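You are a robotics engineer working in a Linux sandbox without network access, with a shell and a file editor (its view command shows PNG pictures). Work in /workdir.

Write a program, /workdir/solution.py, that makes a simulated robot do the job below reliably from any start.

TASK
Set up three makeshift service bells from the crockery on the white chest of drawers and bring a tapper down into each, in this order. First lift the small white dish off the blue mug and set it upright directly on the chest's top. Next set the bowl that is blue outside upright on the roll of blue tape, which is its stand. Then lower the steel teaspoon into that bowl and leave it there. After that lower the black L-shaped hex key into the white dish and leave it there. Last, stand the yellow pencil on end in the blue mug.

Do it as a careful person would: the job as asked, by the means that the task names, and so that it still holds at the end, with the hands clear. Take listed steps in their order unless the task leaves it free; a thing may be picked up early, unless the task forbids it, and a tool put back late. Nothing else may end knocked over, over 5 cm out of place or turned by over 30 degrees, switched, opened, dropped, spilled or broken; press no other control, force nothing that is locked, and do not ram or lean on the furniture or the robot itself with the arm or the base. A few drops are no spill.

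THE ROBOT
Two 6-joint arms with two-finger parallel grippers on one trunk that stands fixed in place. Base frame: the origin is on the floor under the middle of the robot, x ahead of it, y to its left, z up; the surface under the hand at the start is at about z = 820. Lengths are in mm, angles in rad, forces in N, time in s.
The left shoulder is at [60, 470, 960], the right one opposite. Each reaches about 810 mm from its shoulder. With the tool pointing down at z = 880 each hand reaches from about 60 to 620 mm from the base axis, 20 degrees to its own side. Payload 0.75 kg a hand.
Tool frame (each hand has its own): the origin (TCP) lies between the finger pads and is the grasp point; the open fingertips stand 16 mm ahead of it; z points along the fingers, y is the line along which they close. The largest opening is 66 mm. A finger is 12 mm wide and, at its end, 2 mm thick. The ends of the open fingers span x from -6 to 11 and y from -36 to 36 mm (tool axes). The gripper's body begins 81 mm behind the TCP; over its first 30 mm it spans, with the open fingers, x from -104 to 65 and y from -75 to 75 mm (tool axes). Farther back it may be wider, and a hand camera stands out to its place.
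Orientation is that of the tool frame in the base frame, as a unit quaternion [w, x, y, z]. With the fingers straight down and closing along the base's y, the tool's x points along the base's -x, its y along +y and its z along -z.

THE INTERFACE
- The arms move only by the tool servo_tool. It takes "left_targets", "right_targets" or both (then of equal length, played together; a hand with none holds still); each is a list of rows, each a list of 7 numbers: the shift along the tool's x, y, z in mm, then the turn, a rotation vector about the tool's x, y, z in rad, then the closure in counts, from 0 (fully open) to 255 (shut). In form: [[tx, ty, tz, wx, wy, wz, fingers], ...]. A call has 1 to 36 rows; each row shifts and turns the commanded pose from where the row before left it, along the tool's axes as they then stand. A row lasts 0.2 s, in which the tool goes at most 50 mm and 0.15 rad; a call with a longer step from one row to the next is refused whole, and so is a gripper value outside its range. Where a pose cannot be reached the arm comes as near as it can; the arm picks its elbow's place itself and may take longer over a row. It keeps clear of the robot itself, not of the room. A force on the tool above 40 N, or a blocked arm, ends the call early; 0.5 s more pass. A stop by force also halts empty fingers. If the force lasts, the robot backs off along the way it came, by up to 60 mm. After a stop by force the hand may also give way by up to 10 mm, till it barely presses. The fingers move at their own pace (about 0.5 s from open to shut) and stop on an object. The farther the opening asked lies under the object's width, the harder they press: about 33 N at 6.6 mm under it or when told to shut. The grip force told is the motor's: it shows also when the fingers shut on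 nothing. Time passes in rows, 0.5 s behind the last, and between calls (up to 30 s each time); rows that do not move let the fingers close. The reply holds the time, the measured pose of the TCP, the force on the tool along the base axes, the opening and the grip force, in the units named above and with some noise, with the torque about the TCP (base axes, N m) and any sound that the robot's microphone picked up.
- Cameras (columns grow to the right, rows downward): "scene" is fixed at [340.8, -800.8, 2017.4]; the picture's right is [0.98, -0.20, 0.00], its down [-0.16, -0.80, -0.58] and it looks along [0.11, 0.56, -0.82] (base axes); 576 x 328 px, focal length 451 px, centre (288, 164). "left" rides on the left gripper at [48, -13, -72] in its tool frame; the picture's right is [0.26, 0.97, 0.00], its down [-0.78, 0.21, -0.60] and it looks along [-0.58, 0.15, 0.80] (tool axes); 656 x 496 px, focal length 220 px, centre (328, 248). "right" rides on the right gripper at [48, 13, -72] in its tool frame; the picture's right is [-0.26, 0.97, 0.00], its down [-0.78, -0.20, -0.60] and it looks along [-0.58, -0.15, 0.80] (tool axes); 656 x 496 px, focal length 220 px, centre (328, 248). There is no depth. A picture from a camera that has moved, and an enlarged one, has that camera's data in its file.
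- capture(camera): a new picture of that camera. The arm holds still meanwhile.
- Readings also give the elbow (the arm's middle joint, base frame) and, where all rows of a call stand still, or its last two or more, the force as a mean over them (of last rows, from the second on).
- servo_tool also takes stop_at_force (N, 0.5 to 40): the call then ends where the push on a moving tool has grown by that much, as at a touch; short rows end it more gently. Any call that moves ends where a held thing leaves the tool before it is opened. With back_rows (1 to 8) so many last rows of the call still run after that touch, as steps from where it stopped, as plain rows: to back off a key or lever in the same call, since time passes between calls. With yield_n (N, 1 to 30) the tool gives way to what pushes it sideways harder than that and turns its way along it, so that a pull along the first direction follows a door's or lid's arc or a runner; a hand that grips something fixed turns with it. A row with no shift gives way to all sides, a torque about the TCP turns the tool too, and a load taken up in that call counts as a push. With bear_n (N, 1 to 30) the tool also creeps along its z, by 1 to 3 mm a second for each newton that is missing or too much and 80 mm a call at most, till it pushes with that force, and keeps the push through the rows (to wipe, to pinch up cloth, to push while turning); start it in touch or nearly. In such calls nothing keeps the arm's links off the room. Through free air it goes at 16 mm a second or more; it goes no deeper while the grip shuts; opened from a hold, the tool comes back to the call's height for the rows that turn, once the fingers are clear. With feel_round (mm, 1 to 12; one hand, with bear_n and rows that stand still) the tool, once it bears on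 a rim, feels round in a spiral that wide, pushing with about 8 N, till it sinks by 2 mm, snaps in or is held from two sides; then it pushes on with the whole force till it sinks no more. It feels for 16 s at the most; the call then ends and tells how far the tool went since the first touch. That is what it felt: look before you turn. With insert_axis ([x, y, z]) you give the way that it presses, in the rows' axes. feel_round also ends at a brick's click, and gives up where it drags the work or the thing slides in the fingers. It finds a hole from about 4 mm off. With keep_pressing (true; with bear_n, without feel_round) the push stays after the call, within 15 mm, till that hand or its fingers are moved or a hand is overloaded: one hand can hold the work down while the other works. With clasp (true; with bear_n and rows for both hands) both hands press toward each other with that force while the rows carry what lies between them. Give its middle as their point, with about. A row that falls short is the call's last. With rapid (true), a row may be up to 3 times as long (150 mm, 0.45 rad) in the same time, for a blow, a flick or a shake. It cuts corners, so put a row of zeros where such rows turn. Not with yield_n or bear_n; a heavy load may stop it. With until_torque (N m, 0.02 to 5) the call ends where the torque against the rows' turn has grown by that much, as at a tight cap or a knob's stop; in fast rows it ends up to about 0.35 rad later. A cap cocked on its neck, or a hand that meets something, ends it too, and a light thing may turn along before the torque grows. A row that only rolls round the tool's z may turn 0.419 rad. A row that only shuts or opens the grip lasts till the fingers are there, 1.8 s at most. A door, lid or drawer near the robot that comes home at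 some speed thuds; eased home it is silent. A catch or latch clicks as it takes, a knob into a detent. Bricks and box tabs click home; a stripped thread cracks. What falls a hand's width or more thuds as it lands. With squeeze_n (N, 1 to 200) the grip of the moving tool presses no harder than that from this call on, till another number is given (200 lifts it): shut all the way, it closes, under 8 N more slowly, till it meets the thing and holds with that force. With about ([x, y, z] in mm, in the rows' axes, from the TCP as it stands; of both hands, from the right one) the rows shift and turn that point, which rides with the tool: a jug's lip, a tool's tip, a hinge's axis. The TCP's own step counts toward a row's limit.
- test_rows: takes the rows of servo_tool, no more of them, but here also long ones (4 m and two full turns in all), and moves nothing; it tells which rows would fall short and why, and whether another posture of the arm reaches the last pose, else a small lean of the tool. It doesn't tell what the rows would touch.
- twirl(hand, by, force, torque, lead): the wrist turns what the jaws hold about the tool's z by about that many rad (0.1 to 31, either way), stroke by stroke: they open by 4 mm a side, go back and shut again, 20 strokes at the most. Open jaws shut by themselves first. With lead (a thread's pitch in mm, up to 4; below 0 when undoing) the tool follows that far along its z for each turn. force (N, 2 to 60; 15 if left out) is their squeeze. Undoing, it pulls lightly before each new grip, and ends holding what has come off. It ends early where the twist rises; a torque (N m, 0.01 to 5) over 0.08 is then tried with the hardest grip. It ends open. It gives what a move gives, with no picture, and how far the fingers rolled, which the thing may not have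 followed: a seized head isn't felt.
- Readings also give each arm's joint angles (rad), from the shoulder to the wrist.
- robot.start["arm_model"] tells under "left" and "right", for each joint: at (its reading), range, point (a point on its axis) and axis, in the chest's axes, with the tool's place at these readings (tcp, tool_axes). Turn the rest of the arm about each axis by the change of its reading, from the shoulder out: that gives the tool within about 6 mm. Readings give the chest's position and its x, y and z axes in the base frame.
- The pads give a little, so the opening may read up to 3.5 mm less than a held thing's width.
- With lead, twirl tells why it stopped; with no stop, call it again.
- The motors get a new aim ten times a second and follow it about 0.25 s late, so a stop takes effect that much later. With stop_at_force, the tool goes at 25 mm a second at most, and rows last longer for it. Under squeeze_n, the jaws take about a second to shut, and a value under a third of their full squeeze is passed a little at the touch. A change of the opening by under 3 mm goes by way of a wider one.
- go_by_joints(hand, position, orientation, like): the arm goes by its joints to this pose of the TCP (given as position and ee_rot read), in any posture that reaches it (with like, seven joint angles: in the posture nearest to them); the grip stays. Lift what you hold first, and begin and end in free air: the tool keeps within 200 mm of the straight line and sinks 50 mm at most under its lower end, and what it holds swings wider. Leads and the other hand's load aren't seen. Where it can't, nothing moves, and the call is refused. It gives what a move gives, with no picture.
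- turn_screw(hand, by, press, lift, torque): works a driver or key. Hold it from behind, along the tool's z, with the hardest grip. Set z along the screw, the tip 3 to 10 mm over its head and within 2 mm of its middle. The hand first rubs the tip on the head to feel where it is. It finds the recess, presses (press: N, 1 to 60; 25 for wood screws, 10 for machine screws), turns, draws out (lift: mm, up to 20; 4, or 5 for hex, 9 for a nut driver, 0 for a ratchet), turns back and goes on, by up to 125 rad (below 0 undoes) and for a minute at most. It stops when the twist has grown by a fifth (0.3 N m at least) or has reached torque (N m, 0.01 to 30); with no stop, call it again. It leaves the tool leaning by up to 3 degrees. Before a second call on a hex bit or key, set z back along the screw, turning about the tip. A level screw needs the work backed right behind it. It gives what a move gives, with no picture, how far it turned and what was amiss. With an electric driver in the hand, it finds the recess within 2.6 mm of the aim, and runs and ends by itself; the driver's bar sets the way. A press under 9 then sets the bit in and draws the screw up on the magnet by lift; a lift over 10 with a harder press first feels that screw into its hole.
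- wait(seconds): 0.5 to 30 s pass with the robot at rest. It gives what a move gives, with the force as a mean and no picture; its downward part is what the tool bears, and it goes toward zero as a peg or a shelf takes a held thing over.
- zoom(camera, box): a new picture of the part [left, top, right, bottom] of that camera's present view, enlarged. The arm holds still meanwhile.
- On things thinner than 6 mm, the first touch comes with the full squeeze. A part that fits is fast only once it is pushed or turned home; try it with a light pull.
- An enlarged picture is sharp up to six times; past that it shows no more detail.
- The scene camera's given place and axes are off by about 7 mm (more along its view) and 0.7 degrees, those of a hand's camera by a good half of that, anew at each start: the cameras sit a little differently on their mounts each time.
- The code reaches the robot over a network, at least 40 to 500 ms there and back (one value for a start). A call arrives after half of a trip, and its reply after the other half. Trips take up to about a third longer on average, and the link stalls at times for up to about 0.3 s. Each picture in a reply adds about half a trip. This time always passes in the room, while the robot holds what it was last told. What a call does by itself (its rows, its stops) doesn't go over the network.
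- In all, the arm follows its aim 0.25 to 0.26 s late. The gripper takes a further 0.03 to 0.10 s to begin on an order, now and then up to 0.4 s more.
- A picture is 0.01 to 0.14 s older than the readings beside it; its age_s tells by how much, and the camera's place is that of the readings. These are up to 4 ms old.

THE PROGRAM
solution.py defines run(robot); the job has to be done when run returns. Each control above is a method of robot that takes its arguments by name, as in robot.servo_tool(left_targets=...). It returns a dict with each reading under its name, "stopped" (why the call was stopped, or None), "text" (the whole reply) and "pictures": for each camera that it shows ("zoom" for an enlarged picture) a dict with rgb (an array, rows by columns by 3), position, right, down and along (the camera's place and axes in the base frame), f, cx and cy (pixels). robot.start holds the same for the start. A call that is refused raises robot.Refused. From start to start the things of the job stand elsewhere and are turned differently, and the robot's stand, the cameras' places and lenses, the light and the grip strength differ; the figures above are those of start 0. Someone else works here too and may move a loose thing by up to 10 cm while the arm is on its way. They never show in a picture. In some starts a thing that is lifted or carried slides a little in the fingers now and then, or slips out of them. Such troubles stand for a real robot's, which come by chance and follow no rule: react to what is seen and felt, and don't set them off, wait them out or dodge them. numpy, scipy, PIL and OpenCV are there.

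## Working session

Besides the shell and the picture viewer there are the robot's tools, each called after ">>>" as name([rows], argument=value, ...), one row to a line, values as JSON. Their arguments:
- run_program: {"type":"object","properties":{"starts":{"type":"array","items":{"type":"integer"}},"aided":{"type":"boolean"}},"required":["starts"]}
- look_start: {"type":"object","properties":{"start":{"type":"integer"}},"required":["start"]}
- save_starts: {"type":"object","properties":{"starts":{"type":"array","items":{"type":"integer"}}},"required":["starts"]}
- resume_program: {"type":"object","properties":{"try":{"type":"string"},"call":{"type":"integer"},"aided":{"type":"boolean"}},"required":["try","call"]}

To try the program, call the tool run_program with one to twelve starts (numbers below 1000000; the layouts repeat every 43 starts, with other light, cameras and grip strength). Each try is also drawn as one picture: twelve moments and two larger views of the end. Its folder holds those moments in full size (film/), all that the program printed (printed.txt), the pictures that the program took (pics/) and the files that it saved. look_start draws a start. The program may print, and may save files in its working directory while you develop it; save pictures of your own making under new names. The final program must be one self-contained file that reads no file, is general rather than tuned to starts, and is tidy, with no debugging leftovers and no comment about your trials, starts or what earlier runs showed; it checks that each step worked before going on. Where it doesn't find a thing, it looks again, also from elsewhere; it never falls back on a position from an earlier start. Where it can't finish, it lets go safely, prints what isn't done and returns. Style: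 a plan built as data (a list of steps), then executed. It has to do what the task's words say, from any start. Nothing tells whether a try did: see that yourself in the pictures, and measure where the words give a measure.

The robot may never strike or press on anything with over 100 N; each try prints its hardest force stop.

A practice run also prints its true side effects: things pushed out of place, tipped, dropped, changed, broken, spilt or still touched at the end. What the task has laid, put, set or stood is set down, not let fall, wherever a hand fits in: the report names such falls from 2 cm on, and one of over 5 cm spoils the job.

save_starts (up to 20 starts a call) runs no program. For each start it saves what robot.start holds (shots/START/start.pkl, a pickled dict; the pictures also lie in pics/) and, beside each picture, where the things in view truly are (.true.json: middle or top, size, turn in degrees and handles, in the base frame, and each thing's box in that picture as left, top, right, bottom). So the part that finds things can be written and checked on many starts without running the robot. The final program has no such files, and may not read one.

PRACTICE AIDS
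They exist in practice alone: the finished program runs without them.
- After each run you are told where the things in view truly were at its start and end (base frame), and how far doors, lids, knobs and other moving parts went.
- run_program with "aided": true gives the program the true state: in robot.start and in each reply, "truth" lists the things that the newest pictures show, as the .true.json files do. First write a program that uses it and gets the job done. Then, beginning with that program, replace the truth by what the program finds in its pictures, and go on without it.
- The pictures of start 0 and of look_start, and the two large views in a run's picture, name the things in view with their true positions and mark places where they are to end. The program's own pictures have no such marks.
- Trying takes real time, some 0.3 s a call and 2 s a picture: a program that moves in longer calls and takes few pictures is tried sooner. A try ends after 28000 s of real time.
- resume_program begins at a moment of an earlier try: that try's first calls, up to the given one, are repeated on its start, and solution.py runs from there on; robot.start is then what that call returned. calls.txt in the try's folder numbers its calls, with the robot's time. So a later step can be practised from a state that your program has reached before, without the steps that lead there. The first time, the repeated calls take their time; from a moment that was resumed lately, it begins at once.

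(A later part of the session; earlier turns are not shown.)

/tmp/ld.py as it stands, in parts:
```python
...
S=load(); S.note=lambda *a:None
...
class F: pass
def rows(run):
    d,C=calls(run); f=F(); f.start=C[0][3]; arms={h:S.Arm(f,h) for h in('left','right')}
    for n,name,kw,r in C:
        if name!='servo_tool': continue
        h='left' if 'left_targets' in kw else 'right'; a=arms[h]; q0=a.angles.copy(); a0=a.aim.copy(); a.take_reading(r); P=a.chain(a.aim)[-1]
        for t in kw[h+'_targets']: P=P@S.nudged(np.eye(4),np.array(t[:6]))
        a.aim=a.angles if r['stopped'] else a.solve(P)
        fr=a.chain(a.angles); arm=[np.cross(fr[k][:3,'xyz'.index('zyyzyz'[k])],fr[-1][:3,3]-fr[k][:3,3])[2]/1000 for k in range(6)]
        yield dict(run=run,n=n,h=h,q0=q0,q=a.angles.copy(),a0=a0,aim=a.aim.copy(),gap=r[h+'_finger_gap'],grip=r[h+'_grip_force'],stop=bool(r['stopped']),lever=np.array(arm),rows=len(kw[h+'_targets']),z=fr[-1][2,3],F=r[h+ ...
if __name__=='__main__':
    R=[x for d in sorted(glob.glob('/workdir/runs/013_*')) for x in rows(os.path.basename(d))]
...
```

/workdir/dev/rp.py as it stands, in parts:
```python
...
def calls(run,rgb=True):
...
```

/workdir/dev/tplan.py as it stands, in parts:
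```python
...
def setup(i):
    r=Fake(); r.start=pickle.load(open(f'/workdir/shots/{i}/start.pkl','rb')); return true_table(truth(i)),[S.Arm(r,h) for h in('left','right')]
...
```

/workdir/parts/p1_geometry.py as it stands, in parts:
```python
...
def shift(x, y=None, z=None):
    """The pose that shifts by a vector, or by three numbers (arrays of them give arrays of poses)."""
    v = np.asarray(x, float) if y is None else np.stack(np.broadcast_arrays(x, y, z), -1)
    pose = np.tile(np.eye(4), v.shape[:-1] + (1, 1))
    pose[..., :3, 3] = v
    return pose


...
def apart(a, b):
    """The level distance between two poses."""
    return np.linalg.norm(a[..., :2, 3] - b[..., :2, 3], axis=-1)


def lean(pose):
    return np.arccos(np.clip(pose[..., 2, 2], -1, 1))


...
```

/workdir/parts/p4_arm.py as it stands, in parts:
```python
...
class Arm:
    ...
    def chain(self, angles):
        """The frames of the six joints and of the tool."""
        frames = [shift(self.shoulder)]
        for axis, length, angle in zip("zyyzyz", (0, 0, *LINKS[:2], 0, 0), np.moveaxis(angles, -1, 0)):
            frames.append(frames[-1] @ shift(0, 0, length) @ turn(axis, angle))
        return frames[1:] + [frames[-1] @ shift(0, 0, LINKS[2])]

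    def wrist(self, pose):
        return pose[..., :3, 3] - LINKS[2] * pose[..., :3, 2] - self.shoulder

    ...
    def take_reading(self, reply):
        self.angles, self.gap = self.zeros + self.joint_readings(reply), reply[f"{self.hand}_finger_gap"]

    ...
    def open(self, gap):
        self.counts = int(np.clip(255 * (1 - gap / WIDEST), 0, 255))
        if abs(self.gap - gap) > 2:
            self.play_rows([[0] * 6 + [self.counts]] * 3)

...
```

```bash
cd /workdir; awk '$1>=105 && $1<=130' runs/017_start2/notes.txt | cut -c1-220; echo; awk '$1>=55 && $1<=80' runs/017_start16/notes.txt | cut -c1-220; python - <<'E'
import sys; sys.path.insert(0,'/tmp')
from ld import *
d,C=calls('017_start16')
for n,name,kw,r in C:
    if n in (63,64,72,73,74): print(n,name,np.round(list(kw.values())[0],3)[:, :6].tolist()[:4],'\n   ',r['stopped'],r['text'][-400:],'\n')
E
grep -A3 go_by_joints runs/003_start0/calls.txt | head -20 | cut -c1-300
```

```text
 107 locate 0.92 [ 0.7 -0.2 -0.2 -1.5 -2.5  1.3] [-4.9  4.4 -3.1] 
 107 find bowl 0.89/0.74/0.98 [-0.3  0.   0.1  0.1  0.   0.1]  @ [ 365 -120] z[820 843] y87 t0
 113 descend [24.1  9.1  2.7 -2.4] [-0.5 -0.5 -2.4 -0.   0.1  0. ] 
 114 shut 10.3 [-0.7 -0.4 -3.7  0.   0.3 -0.1]  @ [ 365 -120] z[820 843] y87 t0
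 115 STOP stopped in row 5 (right hand): the force on the tool passed its limit at 40 N (the reading 589.4617114502315 
 116 STOP stopped in row 4 (right hand): the force on the tool passed its limit at 40 N (the reading 588.7797539688441 
 117 STOP stopped in row 5 (right hand): the force on the tool passed its limit at 40 N (the reading 588.978233827966 
 117 R t-45 d23 f2 k0.3 D586: the right arm is held up 
 118 STOP stopped in row 5 (right hand): the force on the tool passed its limit at 40 N (the reading 588.9752272584923 
 119 STOP stopped in row 5 (right hand): the force on the tool passed its limit at 40 N (the reading 589.0969303849646 
 120 STOP stopped in row 4 (right hand): the force on the tool passed its limit at 40 N (the reading 589.0879358874112 
 121 STOP stopped in row 4 (right hand): the force on the tool passed its limit at 40 N (the reading 588.3860324125371 
 122 STOP stopped in row 5 (right hand): the force on the tool passed its limit at 40 N (the reading 589.5160849668808 
 128 load bowl 0.82 0.40 [ 2.5  5.2 -5.  -1.5  2.1  2.9] gap 10.4  @ [ 365 -120] z[820 843] y87 t0
 128 locate 0.74 [ 0.9 -0.   0.  -1.8 -2.   2. ] [-4.7  4.1 -3.1] 
 130 load bowl 0.91 0.40 [ 1.2  0.5 -1.4  0.6  0.2  0.6] gap 10.4  @ [ 365 -120] z[820 843] y87 t0
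 130 locate 0.89 [ 0.9 -0.   0.  -1.8 -2.   2.1] [-4.3  4.2 -3.1] 

  56 locate 0.92 [-0.7  0.4 -0.1  2.8  1.8  3.9] [13.1 -2.7  2.2] 
  56 find bowl 0.87/0.74/0.98 [0. 0. 0. 0. 0. 0.]  @ [ 627 -216] z[820 843] y134 t0
  61 descend [25.7  5.8 -0.6] [-0.1  0.  -0.6  0.1  0.  -0.2] 
  62 shut 10.4 [-0.9  1.5 -1.5  0.3 -0.  -0.1]  @ [ 627 -216] z[820 843] y134 t0
  63 STOP stopped in row 5 (right hand): the force on the tool passed its limit at 40 N (the reading 575.3541315630365 
  64 STOP stopped in row 7 (right hand): the force on the tool passed its limit at 40 N (the reading 576.8252293398187 
  65 STOP stopped in row 7 (right hand): the force on the tool passed its limit at 40 N (the reading 576.7239786389908 
  65 R t-45 d23 f2 k0.3 D575: the right arm is held up 
  66 STOP stopped in row 5 (right hand): the force on the tool passed its limit at 40 N (the reading 576.7239786389908 
  67 STOP stopped in row 6 (right hand): the force on the tool passed its limit at 40 N (the reading 577.0383830912583 
  68 STOP stopped in row 8 (right hand): the force on the tool passed its limit at 40 N (the reading 578.274609843382 
  69 STOP stopped in row 4 (right hand): the force on the tool passed its limit at 40 N (the reading 578.1621829483489 
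  70 STOP stopped in row 6 (right hand): the force on the tool passed its limit at 40 N (the reading 578.0830730258593 
  71 STOP stopped in row 8 (right hand): the force on the tool passed its limit at 40 N (the reading 578.5785517600349 
  72 STOP stopped in row 5 (right hand): the force on the tool passed its limit at 40 N (the reading 578.2071281706021 
  73 STOP stopped in row 6 (right hand): the force on the tool passed its limit at 40 N (the reading 577.9492470524074 
  78 load bowl 0.80 0.33 [-1.2 -5.4 -2.4  3.2 -0.4 -2.2] gap 9.9  @ [ 627 -216] z[820 843] y134 t0
  78 locate 1.00 [-0.7  0.2 -0.1  2.2  2.1  3.8] [14.  -3.5  2. ] 
63 servo_tool [[-25.951, -10.482, -16.998, 0.007, -0.049, 0.019], [-10.652, -7.271, -12.338, 0.004, 0.001, -0.0], [-10.183, -7.114, -12.653, 0.003, 0.001, -0.001], [-9.714, -6.94, -12.965, 0.001, 0.001, -0.001]] 
    stopped in row 5 (right hand): the force on the tool passed its limit at 40 N (the readings are from after the stop); the commanded pose is now the measured one ]
right_elbow: [240.9, -265.4, 1095.2]
right joints allow a turn about the tool's z of: [2.618, -3.316]
chest position: [-0.2, 0.0, 960.0]
chest axes: [[1.0, 0.0, 0.0], [0.0, 1.0, 0.0], [0.0, 0.0, 1.0]]
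stops so far: 1, the hardest at 40 N
stopped in row 5 (right hand): the force on the tool passed its limit at 40 N (the readings are from after the stop); the commanded pose is now the measured one 

64 servo_tool [[-24.708, -10.252, -17.349, 0.01, -0.053, 0.009], [-7.163, -4.073, -6.933, 0.003, -0.009, 0.002], [-7.098, -4.086, -6.97, 0.003, -0.009, 0.002], [-7.033, -4.099, -7.007, 0.003, -0.009, 0.002]] 
    stopped in row 7 (right hand): the force on the tool passed its limit at 40 N (the readings are from after the stop); the commanded pose is now the measured one _elbow: [240.9, -265.4, 1095.2]
right joints allow a turn about the tool's z of: [2.618, -3.316]
chest position: [-0.1, 0.0, 960.0]
chest axes: [[1.0, 0.0, -0.0001], [0.0, 1.0, 0.0], [0.0001, 0.0, 1.0]]
stops so far: 2, the hardest at 40 N
stopped in row 7 (right hand): the force on the tool passed its limit at 40 N (the readings are from after the stop); the commanded pose is now the measured one 

72 servo_tool [[-23.113, -8.865, -19.564, 0.01, -0.055, 0.01], [-9.986, 2.961, -15.138, 0.001, -0.01, 0.002], [-9.663, 2.854, -15.307, 0.001, -0.01, 0.003], [-9.336, 2.737, -15.465, 0.001, -0.01, 0.003]] 
    stopped in row 5 (right hand): the force on the tool passed its limit at 40 N (the readings are from after the stop); the commanded pose is now the measured one elbow: [228.6, -253.3, 1096.0]
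right joints allow a turn about the tool's z of: [2.618, -3.316]
chest position: [-0.1, 0.0, 960.0]
chest axes: [[1.0, 0.0, -0.0001], [0.0, 1.0, 0.0], [0.0001, 0.0, 1.0]]
stops so far: 10, the hardest at 40 N
stopped in row 5 (right hand): the force on the tool passed its limit at 40 N (the readings are from after the stop); the commanded pose is now the measured one 

73 servo_tool [[-22.582, -8.775, -19.841, 0.009, -0.055, 0.011], [-6.495, 0.603, -9.794, 0.001, -0.008, 0.002], [-6.381, 0.563, -9.846, 0.001, -0.008, 0.002], [-6.265, 0.521, -9.896, 0.001, -0.008, 0.002]] 
    stopped in row 6 (right hand): the force on the tool passed its limit at 40 N (the readings are from after the stop); the commanded pose is now the measured one elbow: [223.8, -250.0, 1096.9]
right joints allow a turn about the tool's z of: [2.618, -3.316]
chest position: [-0.2, 0.0, 960.0]
chest axes: [[1.0, 0.0, -0.0001], [0.0, 1.0, 0.0], [0.0001, 0.0, 1.0]]
stops so far: 11, the hardest at 40 N
stopped in row 6 (right hand): the force on the tool passed its limit at 40 N (the readings are from after the stop); the commanded pose is now the measured one 

74 servo_tool [[-22.413, -8.698, -19.902, 0.008, -0.055, 0.012], [-4.455, -0.058, -6.635, 0.001, -0.006, 0.002], [-4.406, -0.075, -6.656, 0.001, -0.006, 0.002], [-4.357, -0.092, -6.676, 0.001, -0.006, 0.002]] 
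    None  -4.1]
right_ft_torque: [0.34, 0.17, 0.08]
right_finger_gap: 9.9
right_grip_force: 32.9
right_joint angles: [1.0, 0.759, 0.0, 0.866, -0.593, 0.908, 0.379]
right_elbow: [196.1, -263.3, 1135.6]
right joints allow a turn about the tool's z of: [2.618, -3.316]
chest position: [-0.1, 0.0, 960.0]
chest axes: [[1.0, 0.0, -0.0001], [0.0, 1.0, 0.0], [0.0001, 0.0, 1.0]]
stops so far: 11, the hardest at 40 N 

31 28.2 s go_by_joints
32 29.5 s servo_tool
33 30.6 s servo_tool
34 31.8 s servo_tool
```

```bash
cd /workdir; cat > /tmp/lift.py <<'E'
import sys; sys.path.insert(0,'/tmp')
from ld import *
np.set_printoptions(precision=1,suppress=True,linewidth=220,floatmode='fixed')
def taus(a,r,h):
    fr=a.chain(a.angles); F=np.array(r[h+'_ft_force']); T=np.array(r[h+'_ft_torque']); p=fr[-1][:3,3]
    return np.array([fr[k][:3,'xyz'.index('zyyzyz'[k])]@(np.cross((p-fr[k][:3,3])/1000,F)+T) for k in range(6)])
def go(run):
    d,C=calls(run); f=F(); f.start=C[0][3]; arms={h:S.Arm(f,h) for h in('left','right')}; k=9; out=''
    shuts=[int(l.split()[0]) for l in open(d+'/notes.txt') if len(l.split())>2 and l.split()[1]=='shut' and float(l.split()[2])>8.3]
    for n,name,kw,r in C:
        if name!='servo_tool': continue
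        h='left' if 'left_targets' in kw else 'right'; a=arms[h]; q0=a.angles.copy(); a.take_reading(r); P=a.chain(a.angles)[-1]; t=taus(a,r,h)
        if n in shuts: k=0; out+='\n%s %d D%.0f r%.0f tilt%.0f t0 %.1f:'%(run,n,np.linalg.norm(a.wrist(P)),np.hypot(*(P[:2,3]-a.shoulder[:2])),180-S.lean(P)*57.3,t[1]); continue
        k+=1
        if k<=3: out+=' | dq %.1f %.1f t %.1f %.1f %s'%(*((a.angles-q0)*57.3)[1:3],t[1],t[2],'STOP'*bool(r['stopped']))
    print(out,end='')
if __name__=='__main__':
  for p in sys.argv[1:]:
    for d in sorted(glob.glob('/workdir/runs/%s_*'%p)): go(os.path.basename(d))
E
python /tmp/lift.py 013 016 017
```

```text
013_start10 73 D546 r598 tilt18 t0 -0.5: | dq -0.2 -6.8 t 7.4 4.3  | dq -2.1 1.8 t 0.5 -6.4  | dq -12.2 17.1 t 1.3 -5.4 
013_start11 76 D528 r624 tilt35 t0 0.8: | dq -1.6 -4.4 t 7.7 4.7  | dq -1.3 0.8 t 2.7 -3.8  | dq -15.0 19.4 t 3.3 -1.6 
013_start11 123 D522 r545 tilt13 t0 -2.9: | dq -0.2 -6.4 t 6.1 4.6  | dq -1.6 0.8 t 0.4 -5.7  | dq -6.7 13.0 t 1.8 -4.3 
013_start12 67 D540 r661 tilt40 t0 -1.8: | dq -1.6 -7.0 t 7.7 4.5  | dq -4.0 6.3 t 4.4 -0.6  | dq -0.1 3.2 t 2.7 -3.7 
013_start12 102 D510 r559 tilt17 t0 -4.9: | dq -0.4 -5.3 t 7.1 4.1  | dq -2.8 0.8 t 2.0 -5.2  | dq -19.5 25.1 t 1.4 -4.6 
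013_start13 56 D491 r546 tilt21 t0 -3.5: | dq -1.1 -4.3 t 6.9 4.0  | dq -2.5 0.9 t 2.2 -4.7  | dq 2.9 -8.4 t 3.7 7.4 
013_start13 107 D545 r675 tilt45 t0 0.1: | dq -1.9 -5.1 t 8.6 5.7  | dq -1.1 1.4 t 3.1 -3.9  | dq -2.8 -0.1 t 5.9 0.6 
013_start14 67 D539 r635 tilt33 t0 -1.6: | dq 0.0 -4.1 t 8.0 5.3  | dq -3.3 1.3 t 1.8 -5.5  | dq 0.9 -3.0 t 5.1 9.1 
013_start14 110 D548 r659 tilt41 t0 -1.3: | dq -0.5 -4.6 t 7.2 4.3  | dq -2.1 0.6 t 2.9 -4.0  | dq -15.4 20.4 t 2.7 -3.6 
013_start15 70 D547 r663 tilt44 t0 -0.8: | dq -2.1 -5.0 t 8.2 5.0  | dq -5.2 4.6 t 1.2 -5.3  | dq -0.9 5.0 t 2.7 -4.5 
013_start2 58 D562 r607 tilt42 t0 -1.5: | dq -1.4 -3.3 t 6.9 3.7  | dq -1.0 -1.7 t 5.8 1.9  | dq -1.3 -0.7 t 6.8 3.6 
013_start2 99 D553 r684 tilt44 t0 -2.1: | dq -0.5 -3.9 t 8.8 4.9  | dq -0.1 0.5 t 1.5 1.7 STOP | dq -4.1 0.7 t 3.8 -3.0 
013_start2 149 D503 r548 tilt19 t0 -1.4: | dq -1.3 -7.0 t 6.8 3.7  | dq -8.0 12.6 t 1.6 -4.8  | dq 0.6 4.6 t -1.2 -1.2 
013_start2 193 D472 r516 tilt22 t0 -0.5: | dq -1.2 -4.6 t 6.6 4.1  | dq -2.1 0.8 t 2.2 -4.0  | dq -0.3 -0.1 t 5.8 3.0 
013_start4 61 D555 r604 tilt18 t0 -1.3: | dq -1.4 -6.2 t 7.0 4.3  | dq -13.5 22.8 t 1.3 -5.0  | dq -0.5 5.4 t 1.3 -4.4 
013_start4 105 D476 r504 tilt20 t0 0.1: | dq -2.5 -4.8 t 6.2 3.7  | dq -15.0 16.2 t 2.0 -3.2  | dq 0.5 5.4 t -1.0 -1.0 
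013_start5 62 D552 r613 tilt21 t0 0.1: | dq -0.6 -6.1 t 7.5 4.7  | dq -1.1 1.5 t 1.0 -6.0  | dq -11.9 19.1 t 1.5 -5.1 
013_start5 115 D555 r689 tilt46 t0 -2.1: | dq -1.1 -3.6 t 7.6 3.3  | dq -2.5 0.7 t 2.9 -4.0  | dq -22.1 32.4 t 3.4 -3.2 
013_start6 61 D540 r657 tilt38 t0 -2.2: | dq -1.1 -3.0 t 8.1 5.4  | dq -2.3 -0.2 t 6.8 3.2  | dq 3.7 -14.4 t 5.4 9.2 
013_start7 73 D545 r642 tilt36 t0 -2.1: | dq -1.1 -5.0 t 8.6 5.7  | dq -1.4 0.9 t 1.9 -5.4  | dq -8.8 -3.4 t 7.8 5.1 
013_start7 124 D496 r507 tilt12 t0 -2.8: | dq -0.8 -6.3 t 6.0 3.2  | dq -1.7 1.2 t 1.3 -5.7  | dq -7.5 15.1 t 1.4 -5.2 
013_start8 73 D541 r595 tilt19 t0 -2.0: | dq -0.7 -7.0 t 7.6 4.1  | dq -4.7 8.7 t 1.1 -5.6  | dq -0.7 4.7 t 1.7 -5.4 
013_start8 128 D498 r536 tilt18 t0 0.6: | dq -1.4 -5.1 t 6.6 4.2  | dq -1.9 1.0 t 1.4 -5.6  | dq 6.1 -12.5 t 3.6 7.7 
013_start8 180 D559 r691 tilt45 t0 -0.4: | dq -3.3 -2.5 t 8.1 4.8  | dq -0.1 -0.9 t 7.4 4.6  | dq -27.2 38.0 t 3.0 -3.5 
013_start8 251 D466 r551 tilt30 t0 0.1: | dq -2.6 -4.1 t 6.4 3.6  | dq -1.0 1.0 t 2.2 -4.3  | dq 7.9 -22.4 t 3.6 7.4 
016_start16 67 D567 r705 tilt49 t0 -0.5: | dq -0.6 -0.4 t -2.0 -3.8 STOP | dq -0.3 -0.1 t -2.3 -4.0 STOP | dq -0.2 -0.1 t 0.5 2.2 STOP
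016_start16 140 D581 r617 tilt36 t0 -3.8: | dq -1.3 -0.5 t 1.1 0.9 STOP | dq -3.6 0.1 t 1.3 -5.1  | dq 0.0 1.1 t 0.0 -2.5 
016_start16 193 D566 r693 tilt42 t0 -4.1: | dq -0.8 0.0 t 2.9 5.7 STOP | dq -0.1 0.2 t 1.0 1.5 STOP | dq -0.3 -0.2 t 1.0 1.2 STOP
016_start16 243 D580 r695 tilt59 t0 -2.0: | dq -0.4 -0.1 t -0.8 -2.2 STOP | dq -1.4 2.3 t -0.6 -1.1 STOP | dq -3.0 0.1 t 8.6 4.6 
016_start16 290 D556 r703 tilt52 t0 -3.6: | dq -0.9 -0.2 t 0.3 0.3 STOP | dq -0.6 1.3 t 0.5 1.0 STOP | dq -2.4 -0.2 t 8.0 3.3 
016_start2 64 D578 r691 tilt47 t0 -1.2: | dq -1.4 0.5 t 0.5 1.6 STOP | dq -4.2 0.7 t 2.5 -4.2  | dq -3.8 -0.8 t 7.6 3.8 
016_start2 118 D584 r695 tilt44 t0 -3.5: | dq -0.5 0.1 t -1.1 -2.0 STOP | dq -4.4 2.1 t 7.7 4.2  | dq -0.1 -2.1 t 7.9 4.4 
016_start2 185 D592 r608 tilt35 t0 -5.1: | dq -4.7 -0.8 t 5.5 1.9  | dq -0.1 0.0 t 0.8 0.8  | dq -6.5 2.1 t 1.3 -5.0 
016_start2 251 D591 r597 tilt43 t0 -3.7: | dq -3.4 -1.5 t 3.6 -1.6  | dq -5.9 0.0 t 1.8 -4.2  | dq -0.1 1.3 t 0.4 -0.7 
016_start2 305 D590 r611 tilt59 t0 -1.8: | dq -3.9 0.1 t 3.7 -2.4  | dq -5.7 0.4 t 3.2 -2.8  | dq 0.1 -1.2 t 1.6 -1.2 
016_start2 362 D590 r694 tilt52 t0 0.6: | dq -0.4 -0.9 t 3.3 4.8 STOP | dq -4.5 1.5 t 4.4 -0.6  | dq 0.0 -0.1 t 1.1 -2.9 
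017_start16 62 D567 r706 tilt50 t0 -1.9: | dq -0.3 -0.4 t -1.6 -3.0 STOP | dq -0.1 -0.8 t -0.3 -1.7 STOP | dq -0.1 0.1 t -0.4 -2.1 STOP
017_start16 117 D593 r587 tilt46 t0 2.2: | dq -4.7 -0.8 t 2.9 -2.0  | dq -5.4 -0.3 t 3.5 0.3  | dq -0.1 2.3 t -0.3 -1.9 
017_start16 170 D549 r596 tilt35 t0 -1.1: | dq -1.9 -4.3 t 7.1 3.7  | dq -2.4 -5.6 t 6.7 3.8  | dq -8.2 -0.1 t 4.2 0.7 
017_start16 212 D518 r611 tilt58 t0 -1.2: | dq -3.8 -2.3 t 6.8 4.1  | dq -3.8 -2.8 t 7.0 4.2  | dq -1.4 -0.6 t 7.1 4.0 
017_start16 254 D534 r614 tilt53 t0 -3.1: | dq -3.4 -2.1 t 6.7 3.5  | dq -2.7 -5.3 t 6.5 3.7  | dq -6.3 -0.1 t 6.7 4.2 
017_start2 65 D576 r690 tilt46 t0 -0.7: | dq -3.5 -1.1 t 7.7 4.4  | dq -6.2 -0.4 t 3.1 -2.8  | dq -0.2 2.0 t -0.8 -3.0 
017_start2 114 D587 r697 tilt44 t0 -0.6: | dq 0.2 -2.8 t 1.2 1.6 STOP | dq -0.2 0.6 t 0.6 0.4 STOP | dq -0.1 -0.2 t 0.1 -0.6 STOP
017_start2 166 D581 r665 tilt31 t0 -5.4: | dq -4.0 -0.1 t 4.1 -1.0  | dq -5.7 0.2 t 0.9 -5.5  | dq -7.9 0.3 t 1.0 -5.5 
017_start2 214 D589 r608 tilt59 t0 -1.2: | dq -3.9 -0.9 t 3.8 -1.7  | dq -4.6 -0.6 t 6.8 3.4  | dq -0.2 1.0 t 1.5 0.7 
017_start2 267 D569 r700 tilt51 t0 0.4: | dq -1.1 -0.7 t 13.3 3.0  | dq -0.1 -0.1 t 2.1 2.9 STOP | dq -0.2 0.6 t 1.2 1.9 STOP
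```

```bash
cd /workdir; cat > /tmp/rr.py <<'E'
import sys; sys.path.insert(0,'/workdir/dev'); from tplan import *
for i in range(32):
    t,arms=setup(i)
    print(i,' '.join('%s %s'%(s.name[:4],[int(S.apart(t.things[s],S.shift(a.shoulder))) for a in arms]) for s in (S.BOWL,S.TAPE,S.MUG,S.SPOON,S.KEY,S.PENCIL)))
E
python /tmp/rr.py; ls shots | sort -n | tr '\n' ' '
```

```text
0 bowl [695, 780] tape [636, 965] mug [684, 566] spoo [487, 672] hex  [400, 774] penc [561, 608]
1 bowl [822, 709] tape [548, 906] mug [769, 572] spoo [471, 630] hex  [374, 835] penc [621, 435]
2 bowl [829, 675] tape [616, 747] mug [768, 501] spoo [527, 581] hex  [470, 645] penc [581, 525]
3 bowl [686, 722] tape [608, 968] mug [786, 595] spoo [503, 782] hex  [365, 716] penc [602, 621]
4 bowl [804, 673] tape [505, 764] mug [809, 475] spoo [650, 594] hex  [425, 643] penc [686, 424]
5 bowl [834, 673] tape [626, 756] mug [795, 484] spoo [615, 543] hex  [465, 617] penc [699, 397]
6 bowl [830, 676] tape [574, 708] mug [830, 464] spoo [576, 523] hex  [388, 695] penc [745, 379]
7 bowl [691, 827] tape [576, 1032] mug [735, 682] spoo [414, 720] hex  [337, 812] penc [670, 623]
8 bowl [876, 665] tape [605, 747] mug [912, 484] spoo [647, 513] hex  [624, 567] penc [816, 394]
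9 bowl [778, 703] tape [589, 846] mug [747, 517] spoo [408, 655] hex  [503, 717] penc [683, 468]
10 bowl [669, 809] tape [617, 1043] mug [717, 662] spoo [367, 797] hex  [553, 908] penc [499, 661]
11 bowl [681, 759] tape [613, 905] mug [740, 615] spoo [444, 674] hex  [457, 838] penc [577, 636]
12 bowl [798, 706] tape [525, 833] mug [791, 486] spoo [433, 638] hex  [428, 766] penc [709, 413]
13 bowl [805, 613] tape [704, 762] mug [893, 491] spoo [653, 467] hex  [553, 680] penc [726, 466]
14 bowl [789, 684] tape [618, 801] mug [880, 497] spoo [646, 519] hex  [579, 651] penc [798, 443]
15 bowl [710, 691] tape [690, 871] mug [783, 552] spoo [547, 561] hex  [538, 684] penc [659, 552]
16 bowl [782, 700] tape [599, 785] mug [769, 501] spoo [540, 553] hex  [449, 705] penc [654, 439]
17 bowl [794, 557] tape [583, 766] mug [890, 436] spoo [667, 458] hex  [467, 665] penc [786, 325]
18 bowl [858, 712] tape [562, 802] mug [805, 537] spoo [566, 574] hex  [484, 699] penc [707, 466]
19 bowl [864, 680] tape [501, 681] mug [849, 454] spoo [698, 430] hex  [579, 556] penc [791, 357]
20 bowl [772, 703] tape [501, 814] mug [768, 502] spoo [532, 547] hex  [409, 731] penc [690, 417]
21 bowl [632, 698] tape [642, 901] mug [704, 549] spoo [392, 753] hex  [309, 850] penc [536, 580]
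22 bowl [822, 692] tape [587, 813] mug [785, 491] spoo [644, 653] hex  [468, 711] penc [759, 416]
23 bowl [676, 828] tape [432, 911] mug [627, 620] spoo [497, 712] hex  [267, 880] penc [591, 568]
24 bowl [664, 826] tape [596, 1008] mug [717, 662] spoo [433, 660] hex  [446, 804] penc [613, 543]
25 bowl [737, 660] tape [599, 761] mug [805, 478] spoo [547, 571] hex  [472, 709] penc [697, 415]
26 bowl [806, 667] tape [624, 816] mug [838, 459] spoo [513, 608] hex  [476, 717] penc [687, 413]
27 bowl [617, 715] tape [640, 959] mug [687, 564] spoo [410, 709] hex  [441, 780] penc [571, 579]
28 bowl [659, 801] tape [530, 916] mug [709, 653] spoo [372, 743] hex  [395, 945] penc [533, 667]
29 bowl [689, 766] tape [620, 912] mug [710, 545] spoo [572, 636] hex  [357, 800] penc [583, 488]
30 bowl [617, 715] tape [569, 968] mug [687, 564] spoo [444, 762] hex  [343, 920] penc [642, 438]
31 bowl [670, 676] tape [564, 859] mug [779, 495] spoo [520, 573] hex  [380, 777] penc [706, 424]
0 1 2 3 4 5 6 7 8 9 10 11 12 13 14 15 16 17 18 19 20 21 22 23 24 25 26 27 28 29 30 31 
```

```bash
cd /workdir; cat > /tmp/lift2.py <<'E'
import sys; sys.path.insert(0,'/tmp')
from lift import *
def go(run):
    d,C=calls(run); f=F(); f.start=C[0][3]; arms={h:S.Arm(f,h) for h in('left','right')}; 
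    for n,name,kw,r in C:
        if name!='servo_tool': continue
        h='left' if 'left_targets' in kw else 'right'; a=arms[h]; q0=a.angles.copy(); a.take_reading(r); fr=a.chain(a.angles); P=fr[-1]
        if r[h+'_finger_gap']>8.3 and r[h+'_grip_force']>15:
            rr=[np.hypot(*(x[:2,3]-a.shoulder[:2])) for x in (fr[2],fr[3],P)]
            if rr[2]>660 and P[2,3]>870: print(run,n,'e%.0f w%.0f t%.0f z%.0f'%(*rr,P[2,3]),'dq',((a.angles-q0)*57.3)[1:3],'tau',taus(a,r,h)[[1,2,3,4]],'STOP'*bool(r['stopped']))
for p in sys.argv[1:]:
    for d in sorted(glob.glob('/workdir/runs/%s*'%p)): go(os.path.basename(d))
E
python /tmp/lift2.py 016_start16 017_start16 013_start2| awk 'NR%1==0' | head -120
```

```text
016_start16 67 e275 w564 t705 z886 dq [0.0 0.1] tau [-0.5 -0.8 -0.1 -0.5] 
016_start16 68 e273 w564 t696 z885 dq [-0.6 -0.4] tau [-2.0 -3.8  0.0 -2.3] STOP
016_start16 69 e272 w564 t691 z886 dq [-0.3 -0.1] tau [-2.3 -4.0 -0.2 -2.3] STOP
016_start16 70 e272 w564 t688 z885 dq [-0.2 -0.1] tau [0.5 2.2 0.1 1.5] STOP
016_start16 71 e272 w564 t696 z892 dq [ 0.0 -0.1] tau [-0.1 -1.0  0.0 -1.0] STOP
016_start16 72 e272 w564 t696 z895 dq [-0.1 -0.2] tau [12.2  3.3  1.2 -1.9] 
016_start16 73 e272 w564 t697 z896 dq [0.0 0.0] tau [ 0.2 -1.0 -0.0 -1.2] STOP
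016_start16 74 e271 w564 t698 z898 dq [-0.1  0.0] tau [2.5 4.6 0.4 2.8] STOP
016_start16 75 e271 w563 t698 z897 dq [0.0 0.4] tau [-0.6 -1.8 -0.0 -1.3] STOP
016_start16 76 e271 w563 t696 z895 dq [0.0 0.0] tau [-0.7 -2.0  0.2 -1.4] STOP
016_start16 77 e271 w563 t695 z893 dq [0.0 0.1] tau [-1.5 -2.7  0.1 -1.6] STOP
016_start16 78 e271 w563 t694 z892 dq [-0.1  0.0] tau [-0.2 -1.5  0.1 -1.1] STOP
016_start16 79 e271 w563 t694 z892 dq [0.0 0.2] tau [-1.3 -2.5 -0.1 -1.5] STOP
016_start16 80 e271 w563 t693 z891 dq [0.0 0.0] tau [0.9 1.0 0.2 0.6] STOP
016_start16 81 e271 w563 t693 z891 dq [0.0 0.0] tau [-0.3 -1.7  0.1 -1.3] STOP
016_start16 82 e271 w563 t692 z890 dq [0.0 0.0] tau [0.5 1.0 0.2 0.6] STOP
016_start16 83 e271 w563 t691 z890 dq [0.0 0.1] tau [-1.2 -2.4  0.1 -1.4] STOP
016_start16 84 e271 w563 t690 z890 dq [-0.1  0.0] tau [-0.8 -2.6  0.1 -1.8] STOP
016_start16 85 e271 w563 t689 z889 dq [0.0 0.0] tau [-1.2 -2.8  0.1 -1.9] STOP
016_start16 86 e271 w563 t688 z889 dq [ 0.0 -0.1] tau [ 0.3 -1.3  0.0 -1.2] STOP
016_start16 87 e271 w563 t688 z892 dq [-0.1 -0.3] tau [-0.6 -2.1 -0.0 -1.5] STOP
016_start16 88 e270 w563 t687 z893 dq [-0.1 -0.2] tau [-0.6 -2.2  0.0 -1.5] STOP
016_start16 89 e270 w563 t687 z894 dq [ 0.0 -0.2] tau [-1.3 -2.2  0.1 -1.2] STOP
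016_start16 90 e270 w563 t686 z895 dq [-0.1 -0.3] tau [ 0.7 -0.5  0.3 -0.7] STOP
016_start16 91 e270 w564 t687 z894 dq [ 0.0 -0.2] tau [ 1.0 -0.0  0.3 -0.5] STOP
016_start16 92 e270 w563 t687 z894 dq [-0.1  0.2] tau [ 0.2 -1.6  0.2 -1.4] STOP
016_start16 93 e270 w563 t687 z894 dq [ 0.0 -0.1] tau [ 0.1 -0.3  0.2 -0.4] STOP
016_start16 94 e270 w563 t687 z895 dq [-0.1  0.1] tau [-0.6 -2.2  0.1 -1.5] STOP
016_start16 95 e270 w563 t686 z895 dq [ 0.0 -0.1] tau [0.9 1.8 0.4 1.1] STOP
016_start16 96 e270 w563 t686 z893 dq [0.0 0.5] tau [-0.2 -1.9  0.1 -1.5] STOP
016_start16 97 e270 w563 t686 z892 dq [ 0.0 -0.1] tau [ 0.4 -0.0  0.3 -0.3] STOP
016_start16 98 e269 w562 t686 z892 dq [-0.1  0.2] tau [-0.6 -2.2  0.1 -1.4] STOP
016_start16 99 e269 w562 t687 z892 dq [0.0 0.2] tau [-2.4 -3.9 -0.2 -2.2] STOP
016_start16 100 e269 w562 t687 z892 dq [0.0 0.1] tau [ 3.6 -3.8  0.3 -4.4] 
016_start16 101 e269 w562 t688 z893 dq [-0.1  0.0] tau [ 2.3 -3.7  0.3 -3.9] 
016_start16 102 e269 w562 t687 z892 dq [0.0 0.1] tau [ 4.1  0.3  0.5 -1.4] 
016_start16 103 e269 w562 t687 z893 dq [-0.1  0.0] tau [ 4.2 -2.2  0.4 -3.5] 
016_start16 152 e255 w552 t668 z919 dq [1.2 8.0] tau [-1.4 -1.9 -0.2 -0.9] 
016_start16 153 e257 w553 t672 z914 dq [0.6 0.2] tau [-1.5 -1.2 -0.3 -0.3] 
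016_start16 154 e258 w553 t671 z910 dq [0.1 0.6] tau [-1.6 -1.1 -0.2 -0.2] 
016_start16 156 e258 w552 t669 z906 dq [0.0 0.5] tau [ 0.6  0.6 -0.3  0.1] 
016_start16 158 e258 w552 t668 z907 dq [ 0.0 -0.2] tau [ 6.4  5.6 -0.5  2.3] 
016_start16 159 e262 w555 t669 z890 dq [1.6 0.0] tau [ 1.9  5.3 -0.2  4.0] 
016_start16 160 e263 w556 t673 z889 dq [ 0.5 -0.2] tau [ 1.2  3.5 -0.1  2.7] 
016_start16 161 e264 w556 t674 z887 dq [0.1 0.1] tau [-1.2 -1.1 -0.2 -0.3] 
016_start16 162 e264 w557 t673 z884 dq [0.3 0.0] tau [-0.2  1.3 -0.3  1.3] 
016_start16 163 e265 w557 t674 z881 dq [0.3 0.1] tau [-0.2  1.0 -0.3  1.1] 
016_start16 164 e266 w557 t674 z876 dq [0.4 0.1] tau [-1.8 -1.1 -0.2 -0.0] 
016_start16 165 e267 w557 t674 z875 dq [0.1 0.1] tau [-0.1  2.4 -0.1  2.2] 
016_start16 166 e267 w558 t675 z875 dq [ 0.1 -0.1] tau [-2.4 -0.4 -0.1  0.8] 
016_start16 167 e267 w558 t675 z874 dq [0.0 0.1] tau [-1.6  1.1  0.1  1.3] 
016_start16 168 e267 w557 t676 z873 dq [0.1 0.2] tau [-3.9 -3.1  0.2 -1.3] 
016_start16 193 e271 w562 t693 z879 dq [0.1 0.3] tau [-4.1 -3.0 -0.0 -0.9] 
016_start16 194 e269 w561 t683 z880 dq [-0.8  0.0] tau [ 2.9  5.7 -0.4  4.0] STOP
016_start16 195 e269 w561 t682 z879 dq [-0.1  0.2] tau [1.0 1.5 0.0 0.7] STOP
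016_start16 196 e268 w561 t680 z881 dq [-0.3 -0.2] tau [ 1.0  1.2 -0.1  0.5] STOP
016_start16 197 e266 w560 t674 z884 dq [-0.8  0.0] tau [ 0.6  1.1 -0.2  0.9] STOP
016_start16 198 e265 w559 t670 z886 dq [-0.5  0.1] tau [ 2.2  3.7 -0.1  2.5] STOP
016_start16 199 e264 w558 t668 z887 dq [-0.4  0.3] tau [1.6 2.2 0.1 1.2] STOP
016_start16 243 e288 w579 t695 z887 dq [0.2 0.0] tau [-2.0 -0.3 -0.0  1.0] 
016_start16 244 e287 w579 t687 z886 dq [-0.4 -0.1] tau [-0.8 -2.2 -0.0 -2.0] STOP
016_start16 245 e284 w575 t684 z887 dq [-1.4  2.3] tau [-0.6 -1.1 -0.1 -0.9] STOP
016_start16 246 e278 w572 t686 z919 dq [-3.0  0.1] tau [ 8.6  4.6  1.8 -0.3] 
016_start16 247 e278 w575 t690 z940 dq [-0.1 -3.1] tau [6.8 4.7 1.6 0.9] 
016_start16 248 e278 w575 t691 z942 dq [0.0 0.0] tau [-0.0  0.9  0.4  1.3] 
016_start16 250 e278 w575 t687 z938 dq [0.0 0.0] tau [0.5 0.7 0.4 0.8] STOP
016_start16 251 e278 w575 t683 z937 dq [-0.1 -0.1] tau [0.6 0.7 0.4 0.5] STOP
016_start16 252 e277 w574 t683 z941 dq [-0.4  0.1] tau [-0.0 -0.3  0.1 -0.2] STOP
016_start16 253 e276 w574 t702 z944 dq [-0.3 -0.2] tau [ 7.8  3.3  1.4 -0.7] 
016_start16 254 e276 w568 t714 z912 dq [0.0 6.3] tau [ 2.8 -1.2  0.4 -2.3] 
016_start16 255 e276 w569 t716 z918 dq [-0.1 -0.7] tau [7.8 4.5 1.3 0.5] 
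016_start16 256 e276 w568 t718 z920 dq [0.0 0.3] tau [ 1.5 -0.6  0.3 -1.0] 
016_start16 258 e276 w568 t717 z920 dq [ 0.0 -0.1] tau [2.7 3.9 0.6 2.3] 
016_start16 260 e277 w568 t718 z917 dq [0.3 0.4] tau [-2.7 -1.9 -0.1 -0.2] 
016_start16 261 e280 w569 t717 z899 dq [1.3 0.1] tau [1.1 4.2 0.7 3.1] 
016_start16 262 e280 w570 t719 z899 dq [ 0.2 -0.1] tau [-1.2 -1.3  0.1 -0.5] 
016_start16 263 e281 w570 t718 z896 dq [0.2 0.1] tau [-0.5  0.6  0.3  0.6] 
016_start16 264 e281 w570 t718 z894 dq [0.2 0.0] tau [-1.4 -0.1  0.2  0.8] 
016_start16 265 e282 w570 t718 z890 dq [0.3 0.1] tau [-0.6  1.1  0.3  1.2] 
016_start16 266 e282 w570 t719 z888 dq [0.3 0.0] tau [-0.0  2.0  0.4  1.8] 
016_start16 267 e282 w570 t719 z888 dq [ 0.1 -0.1] tau [-1.2  2.6  0.2  2.6] 
016_start16 268 e283 w570 t719 z886 dq [0.1 0.1] tau [-5.0 -4.3 -0.6 -1.3] 
016_start16 269 e283 w570 t719 z886 dq [0.0 0.0] tau [-3.5 -0.3 -0.4  1.2] 
016_start16 270 e283 w570 t720 z886 dq [ 0.1 -0.1] tau [-2.1 -0.5  0.3  0.5] 
016_start16 290 e271 w554 t703 z881 dq [0.0 0.1] tau [-3.6 -2.2  0.2 -0.3] 
016_start16 291 e268 w554 t695 z882 dq [-0.9 -0.2] tau [ 0.3  0.3 -0.2  0.2] STOP
016_start16 292 e267 w551 t694 z882 dq [-0.6  1.3] tau [0.5 1.0 0.0 0.5] STOP
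016_start16 293 e260 w549 t693 z909 dq [-2.4 -0.2] tau [ 8.0  3.3 -0.7 -0.2] 
016_start16 294 e258 w549 t698 z927 dq [-0.7 -1.2] tau [ 8.8  4.8 -0.9  0.7] 
016_start16 296 e258 w549 t690 z922 dq [-0.2 -0.4] tau [ 1.9  2.7 -0.3  1.5] STOP
016_start16 297 e258 w549 t690 z922 dq [0.0 0.0] tau [-0.5 -1.5 -0.0 -0.9] STOP
016_start16 298 e257 w549 t690 z928 dq [-0.4 -0.2] tau [ 1.3  1.1 -0.2  0.2] STOP
016_start16 299 e256 w552 t696 z951 dq [-0.2 -3.7] tau [ 7.6  5.3 -0.9  1.5] 
016_start16 300 e262 w556 t701 z931 dq [ 2.0 -0.1] tau [-1.1 -1.1 -0.2 -0.4] 
016_start16 301 e266 w559 t703 z916 dq [1.5 0.1] tau [-1.9 -1.0 -0.3 -0.1] 
016_start16 302 e266 w558 t702 z913 dq [0.1 0.3] tau [-0.6  0.9 -0.3  1.0] 
016_start16 305 e266 w559 t703 z918 dq [-0.1 -0.7] tau [ 6.3  5.7 -0.6  2.4] 
016_start16 306 e271 w562 t704 z895 dq [2.0 0.2] tau [ 1.7  5.1 -0.6  3.7] 
016_start16 307 e272 w562 t705 z891 dq [0.5 0.0] tau [ 1.1  3.8 -0.4  2.8] 
016_start16 308 e273 w563 t706 z888 dq [ 0.4 -0.1] tau [-0.7  1.2 -0.4  1.3] 
016_start16 309 e274 w563 t706 z887 dq [ 0.2 -0.1] tau [ 1.0  4.1 -0.5  2.7] 
016_start16 310 e275 w564 t708 z884 dq [ 0.4 -0.1] tau [-1.1 -1.1 -0.2 -0.3] 
016_start16 311 e275 w564 t708 z884 dq [0.0 0.0] tau [-1.3 -1.2 -0.3 -0.4] 
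016_start16 312 e275 w563 t707 z883 dq [0.0 0.1] tau [-1.0  0.1 -0.2  0.6] 
016_start16 313 e275 w563 t707 z883 dq [0.0 0.1] tau [-0.2  1.5 -0.1  0.9] 
016_start16 314 e275 w563 t707 z883 dq [0.0 0.0] tau [-1.2 -0.3 -0.1  0.3] 
017_start16 62 e275 w564 t706 z886 dq [0.1 0.0] tau [-1.9 -1.1 -0.0 -0.1] 
017_start16 63 e274 w565 t699 z885 dq [-0.3 -0.4] tau [-1.6 -3.0  0.0 -1.8] STOP
017_start16 64 e274 w566 t698 z886 dq [-0.1 -0.8] tau [-0.3 -1.7  0.2 -1.2] STOP
017_start16 65 e274 w565 t695 z886 dq [-0.1  0.1] tau [-0.4 -2.1  0.2 -1.5] STOP
017_start16 66 e274 w565 t698 z888 dq [0.0 0.0] tau [-0.4 -2.0  0.1 -1.4] STOP
017_start16 67 e274 w566 t698 z891 dq [-0.1 -0.2] tau [-0.6 -1.9  0.1 -1.2] STOP
017_start16 68 e273 w566 t700 z897 dq [-0.1 -0.7] tau [-0.8 -1.8  0.3 -1.2] STOP
017_start16 69 e273 w566 t696 z893 dq [0.0 0.0] tau [2.0 3.4 0.4 2.3] STOP
017_start16 70 e273 w566 t692 z890 dq [0.0 0.0] tau [-0.6 -2.3  0.1 -1.7] STOP
017_start16 71 e273 w567 t687 z888 dq [ 0.0 -0.3] tau [-0.1 -1.7  0.3 -1.5] STOP
017_start16 72 e273 w567 t682 z886 dq [ 0.0 -0.1] tau [-0.8 -2.2 -0.2 -1.6] STOP
017_start16 73 e273 w567 t679 z885 dq [0.0 0.0] tau [1.9 2.6 0.5 1.5] STOP
017_start16 74 e250 w549 t671 z983 dq [-8.6 -0.4] tau [ 3.2 -2.9  0.5 -4.5] 
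017_start16 75 e251 w540 t663 z923 dq [ 0.3 12.1] tau [ 1.0 -2.5  0.1 -2.2] 
```

```bash
cd /workdir; ls runs/016_start16 runs/016_start16/film; grep -n "^6[0-9] \|^10[0-9] " runs/016_start16/calls.txt | head -30; awk '$1>=60 && $1<=112' runs/016_start16/notes.txt | grep -v STOP | cut -c1-200
```

```text
runs/016_start16:
calls.pkl
calls.txt
film
film.png
notes.txt
pics
printed.txt
solution.py

runs/016_start16/film:
00_0s.png
01_47s.png
02_77s.png
03_98s.png
04_125s.png
05_158s.png
06_205s.png
07_241s.png
08_286s.png
09_356s.png
10_423s.png
11_485s.png
60:60 109.7 s servo_tool
61:61 111.1 s servo_tool
62:62 112.3 s servo_tool
63:63 113.5 s servo_tool
64:64 115.0 s servo_tool
65:65 116.2 s servo_tool
66:66 117.3 s servo_tool
67:67 119.5 s servo_tool
68:68 121.2 s servo_tool
69:69 123.2 s servo_tool
100:100 168.6 s servo_tool
101:101 169.8 s servo_tool
102:102 171.0 s servo_tool
103:103 172.2 s servo_tool
104:104 173.6 s servo_tool
105:105 175.0 s servo_tool
106:106 176.4 s servo_tool
107:107 177.8 s servo_tool
108:108 182.2 s servo_tool
109:109 182.3 s capture
  66 descend [22.6  2.4  2.2  0.5] [ 0.3  0.5  0.5  0.  -0.2 -0.1] 
  67 shut 10.1 [-0.5  0.4 -0.4  0.3  0.3 -0.3]  @ [ 627 -219] z[820 843] y134 t0
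  70 R t-45 d23 f2 k0.3 D575: the right arm is held up 
 102 touch [0.  0.3 1.2 1.2] 
```

```bash
cd /workdir; python - <<'E'
import cv2,numpy as np
a=[cv2.imread('runs/016_start16/film/%s.png'%n) for n in('04_125s','05_158s')]
print(a[0].shape)
cv2.imwrite('out/a.png',np.hstack(a))
E
```

```text
(400, 640, 3)
```

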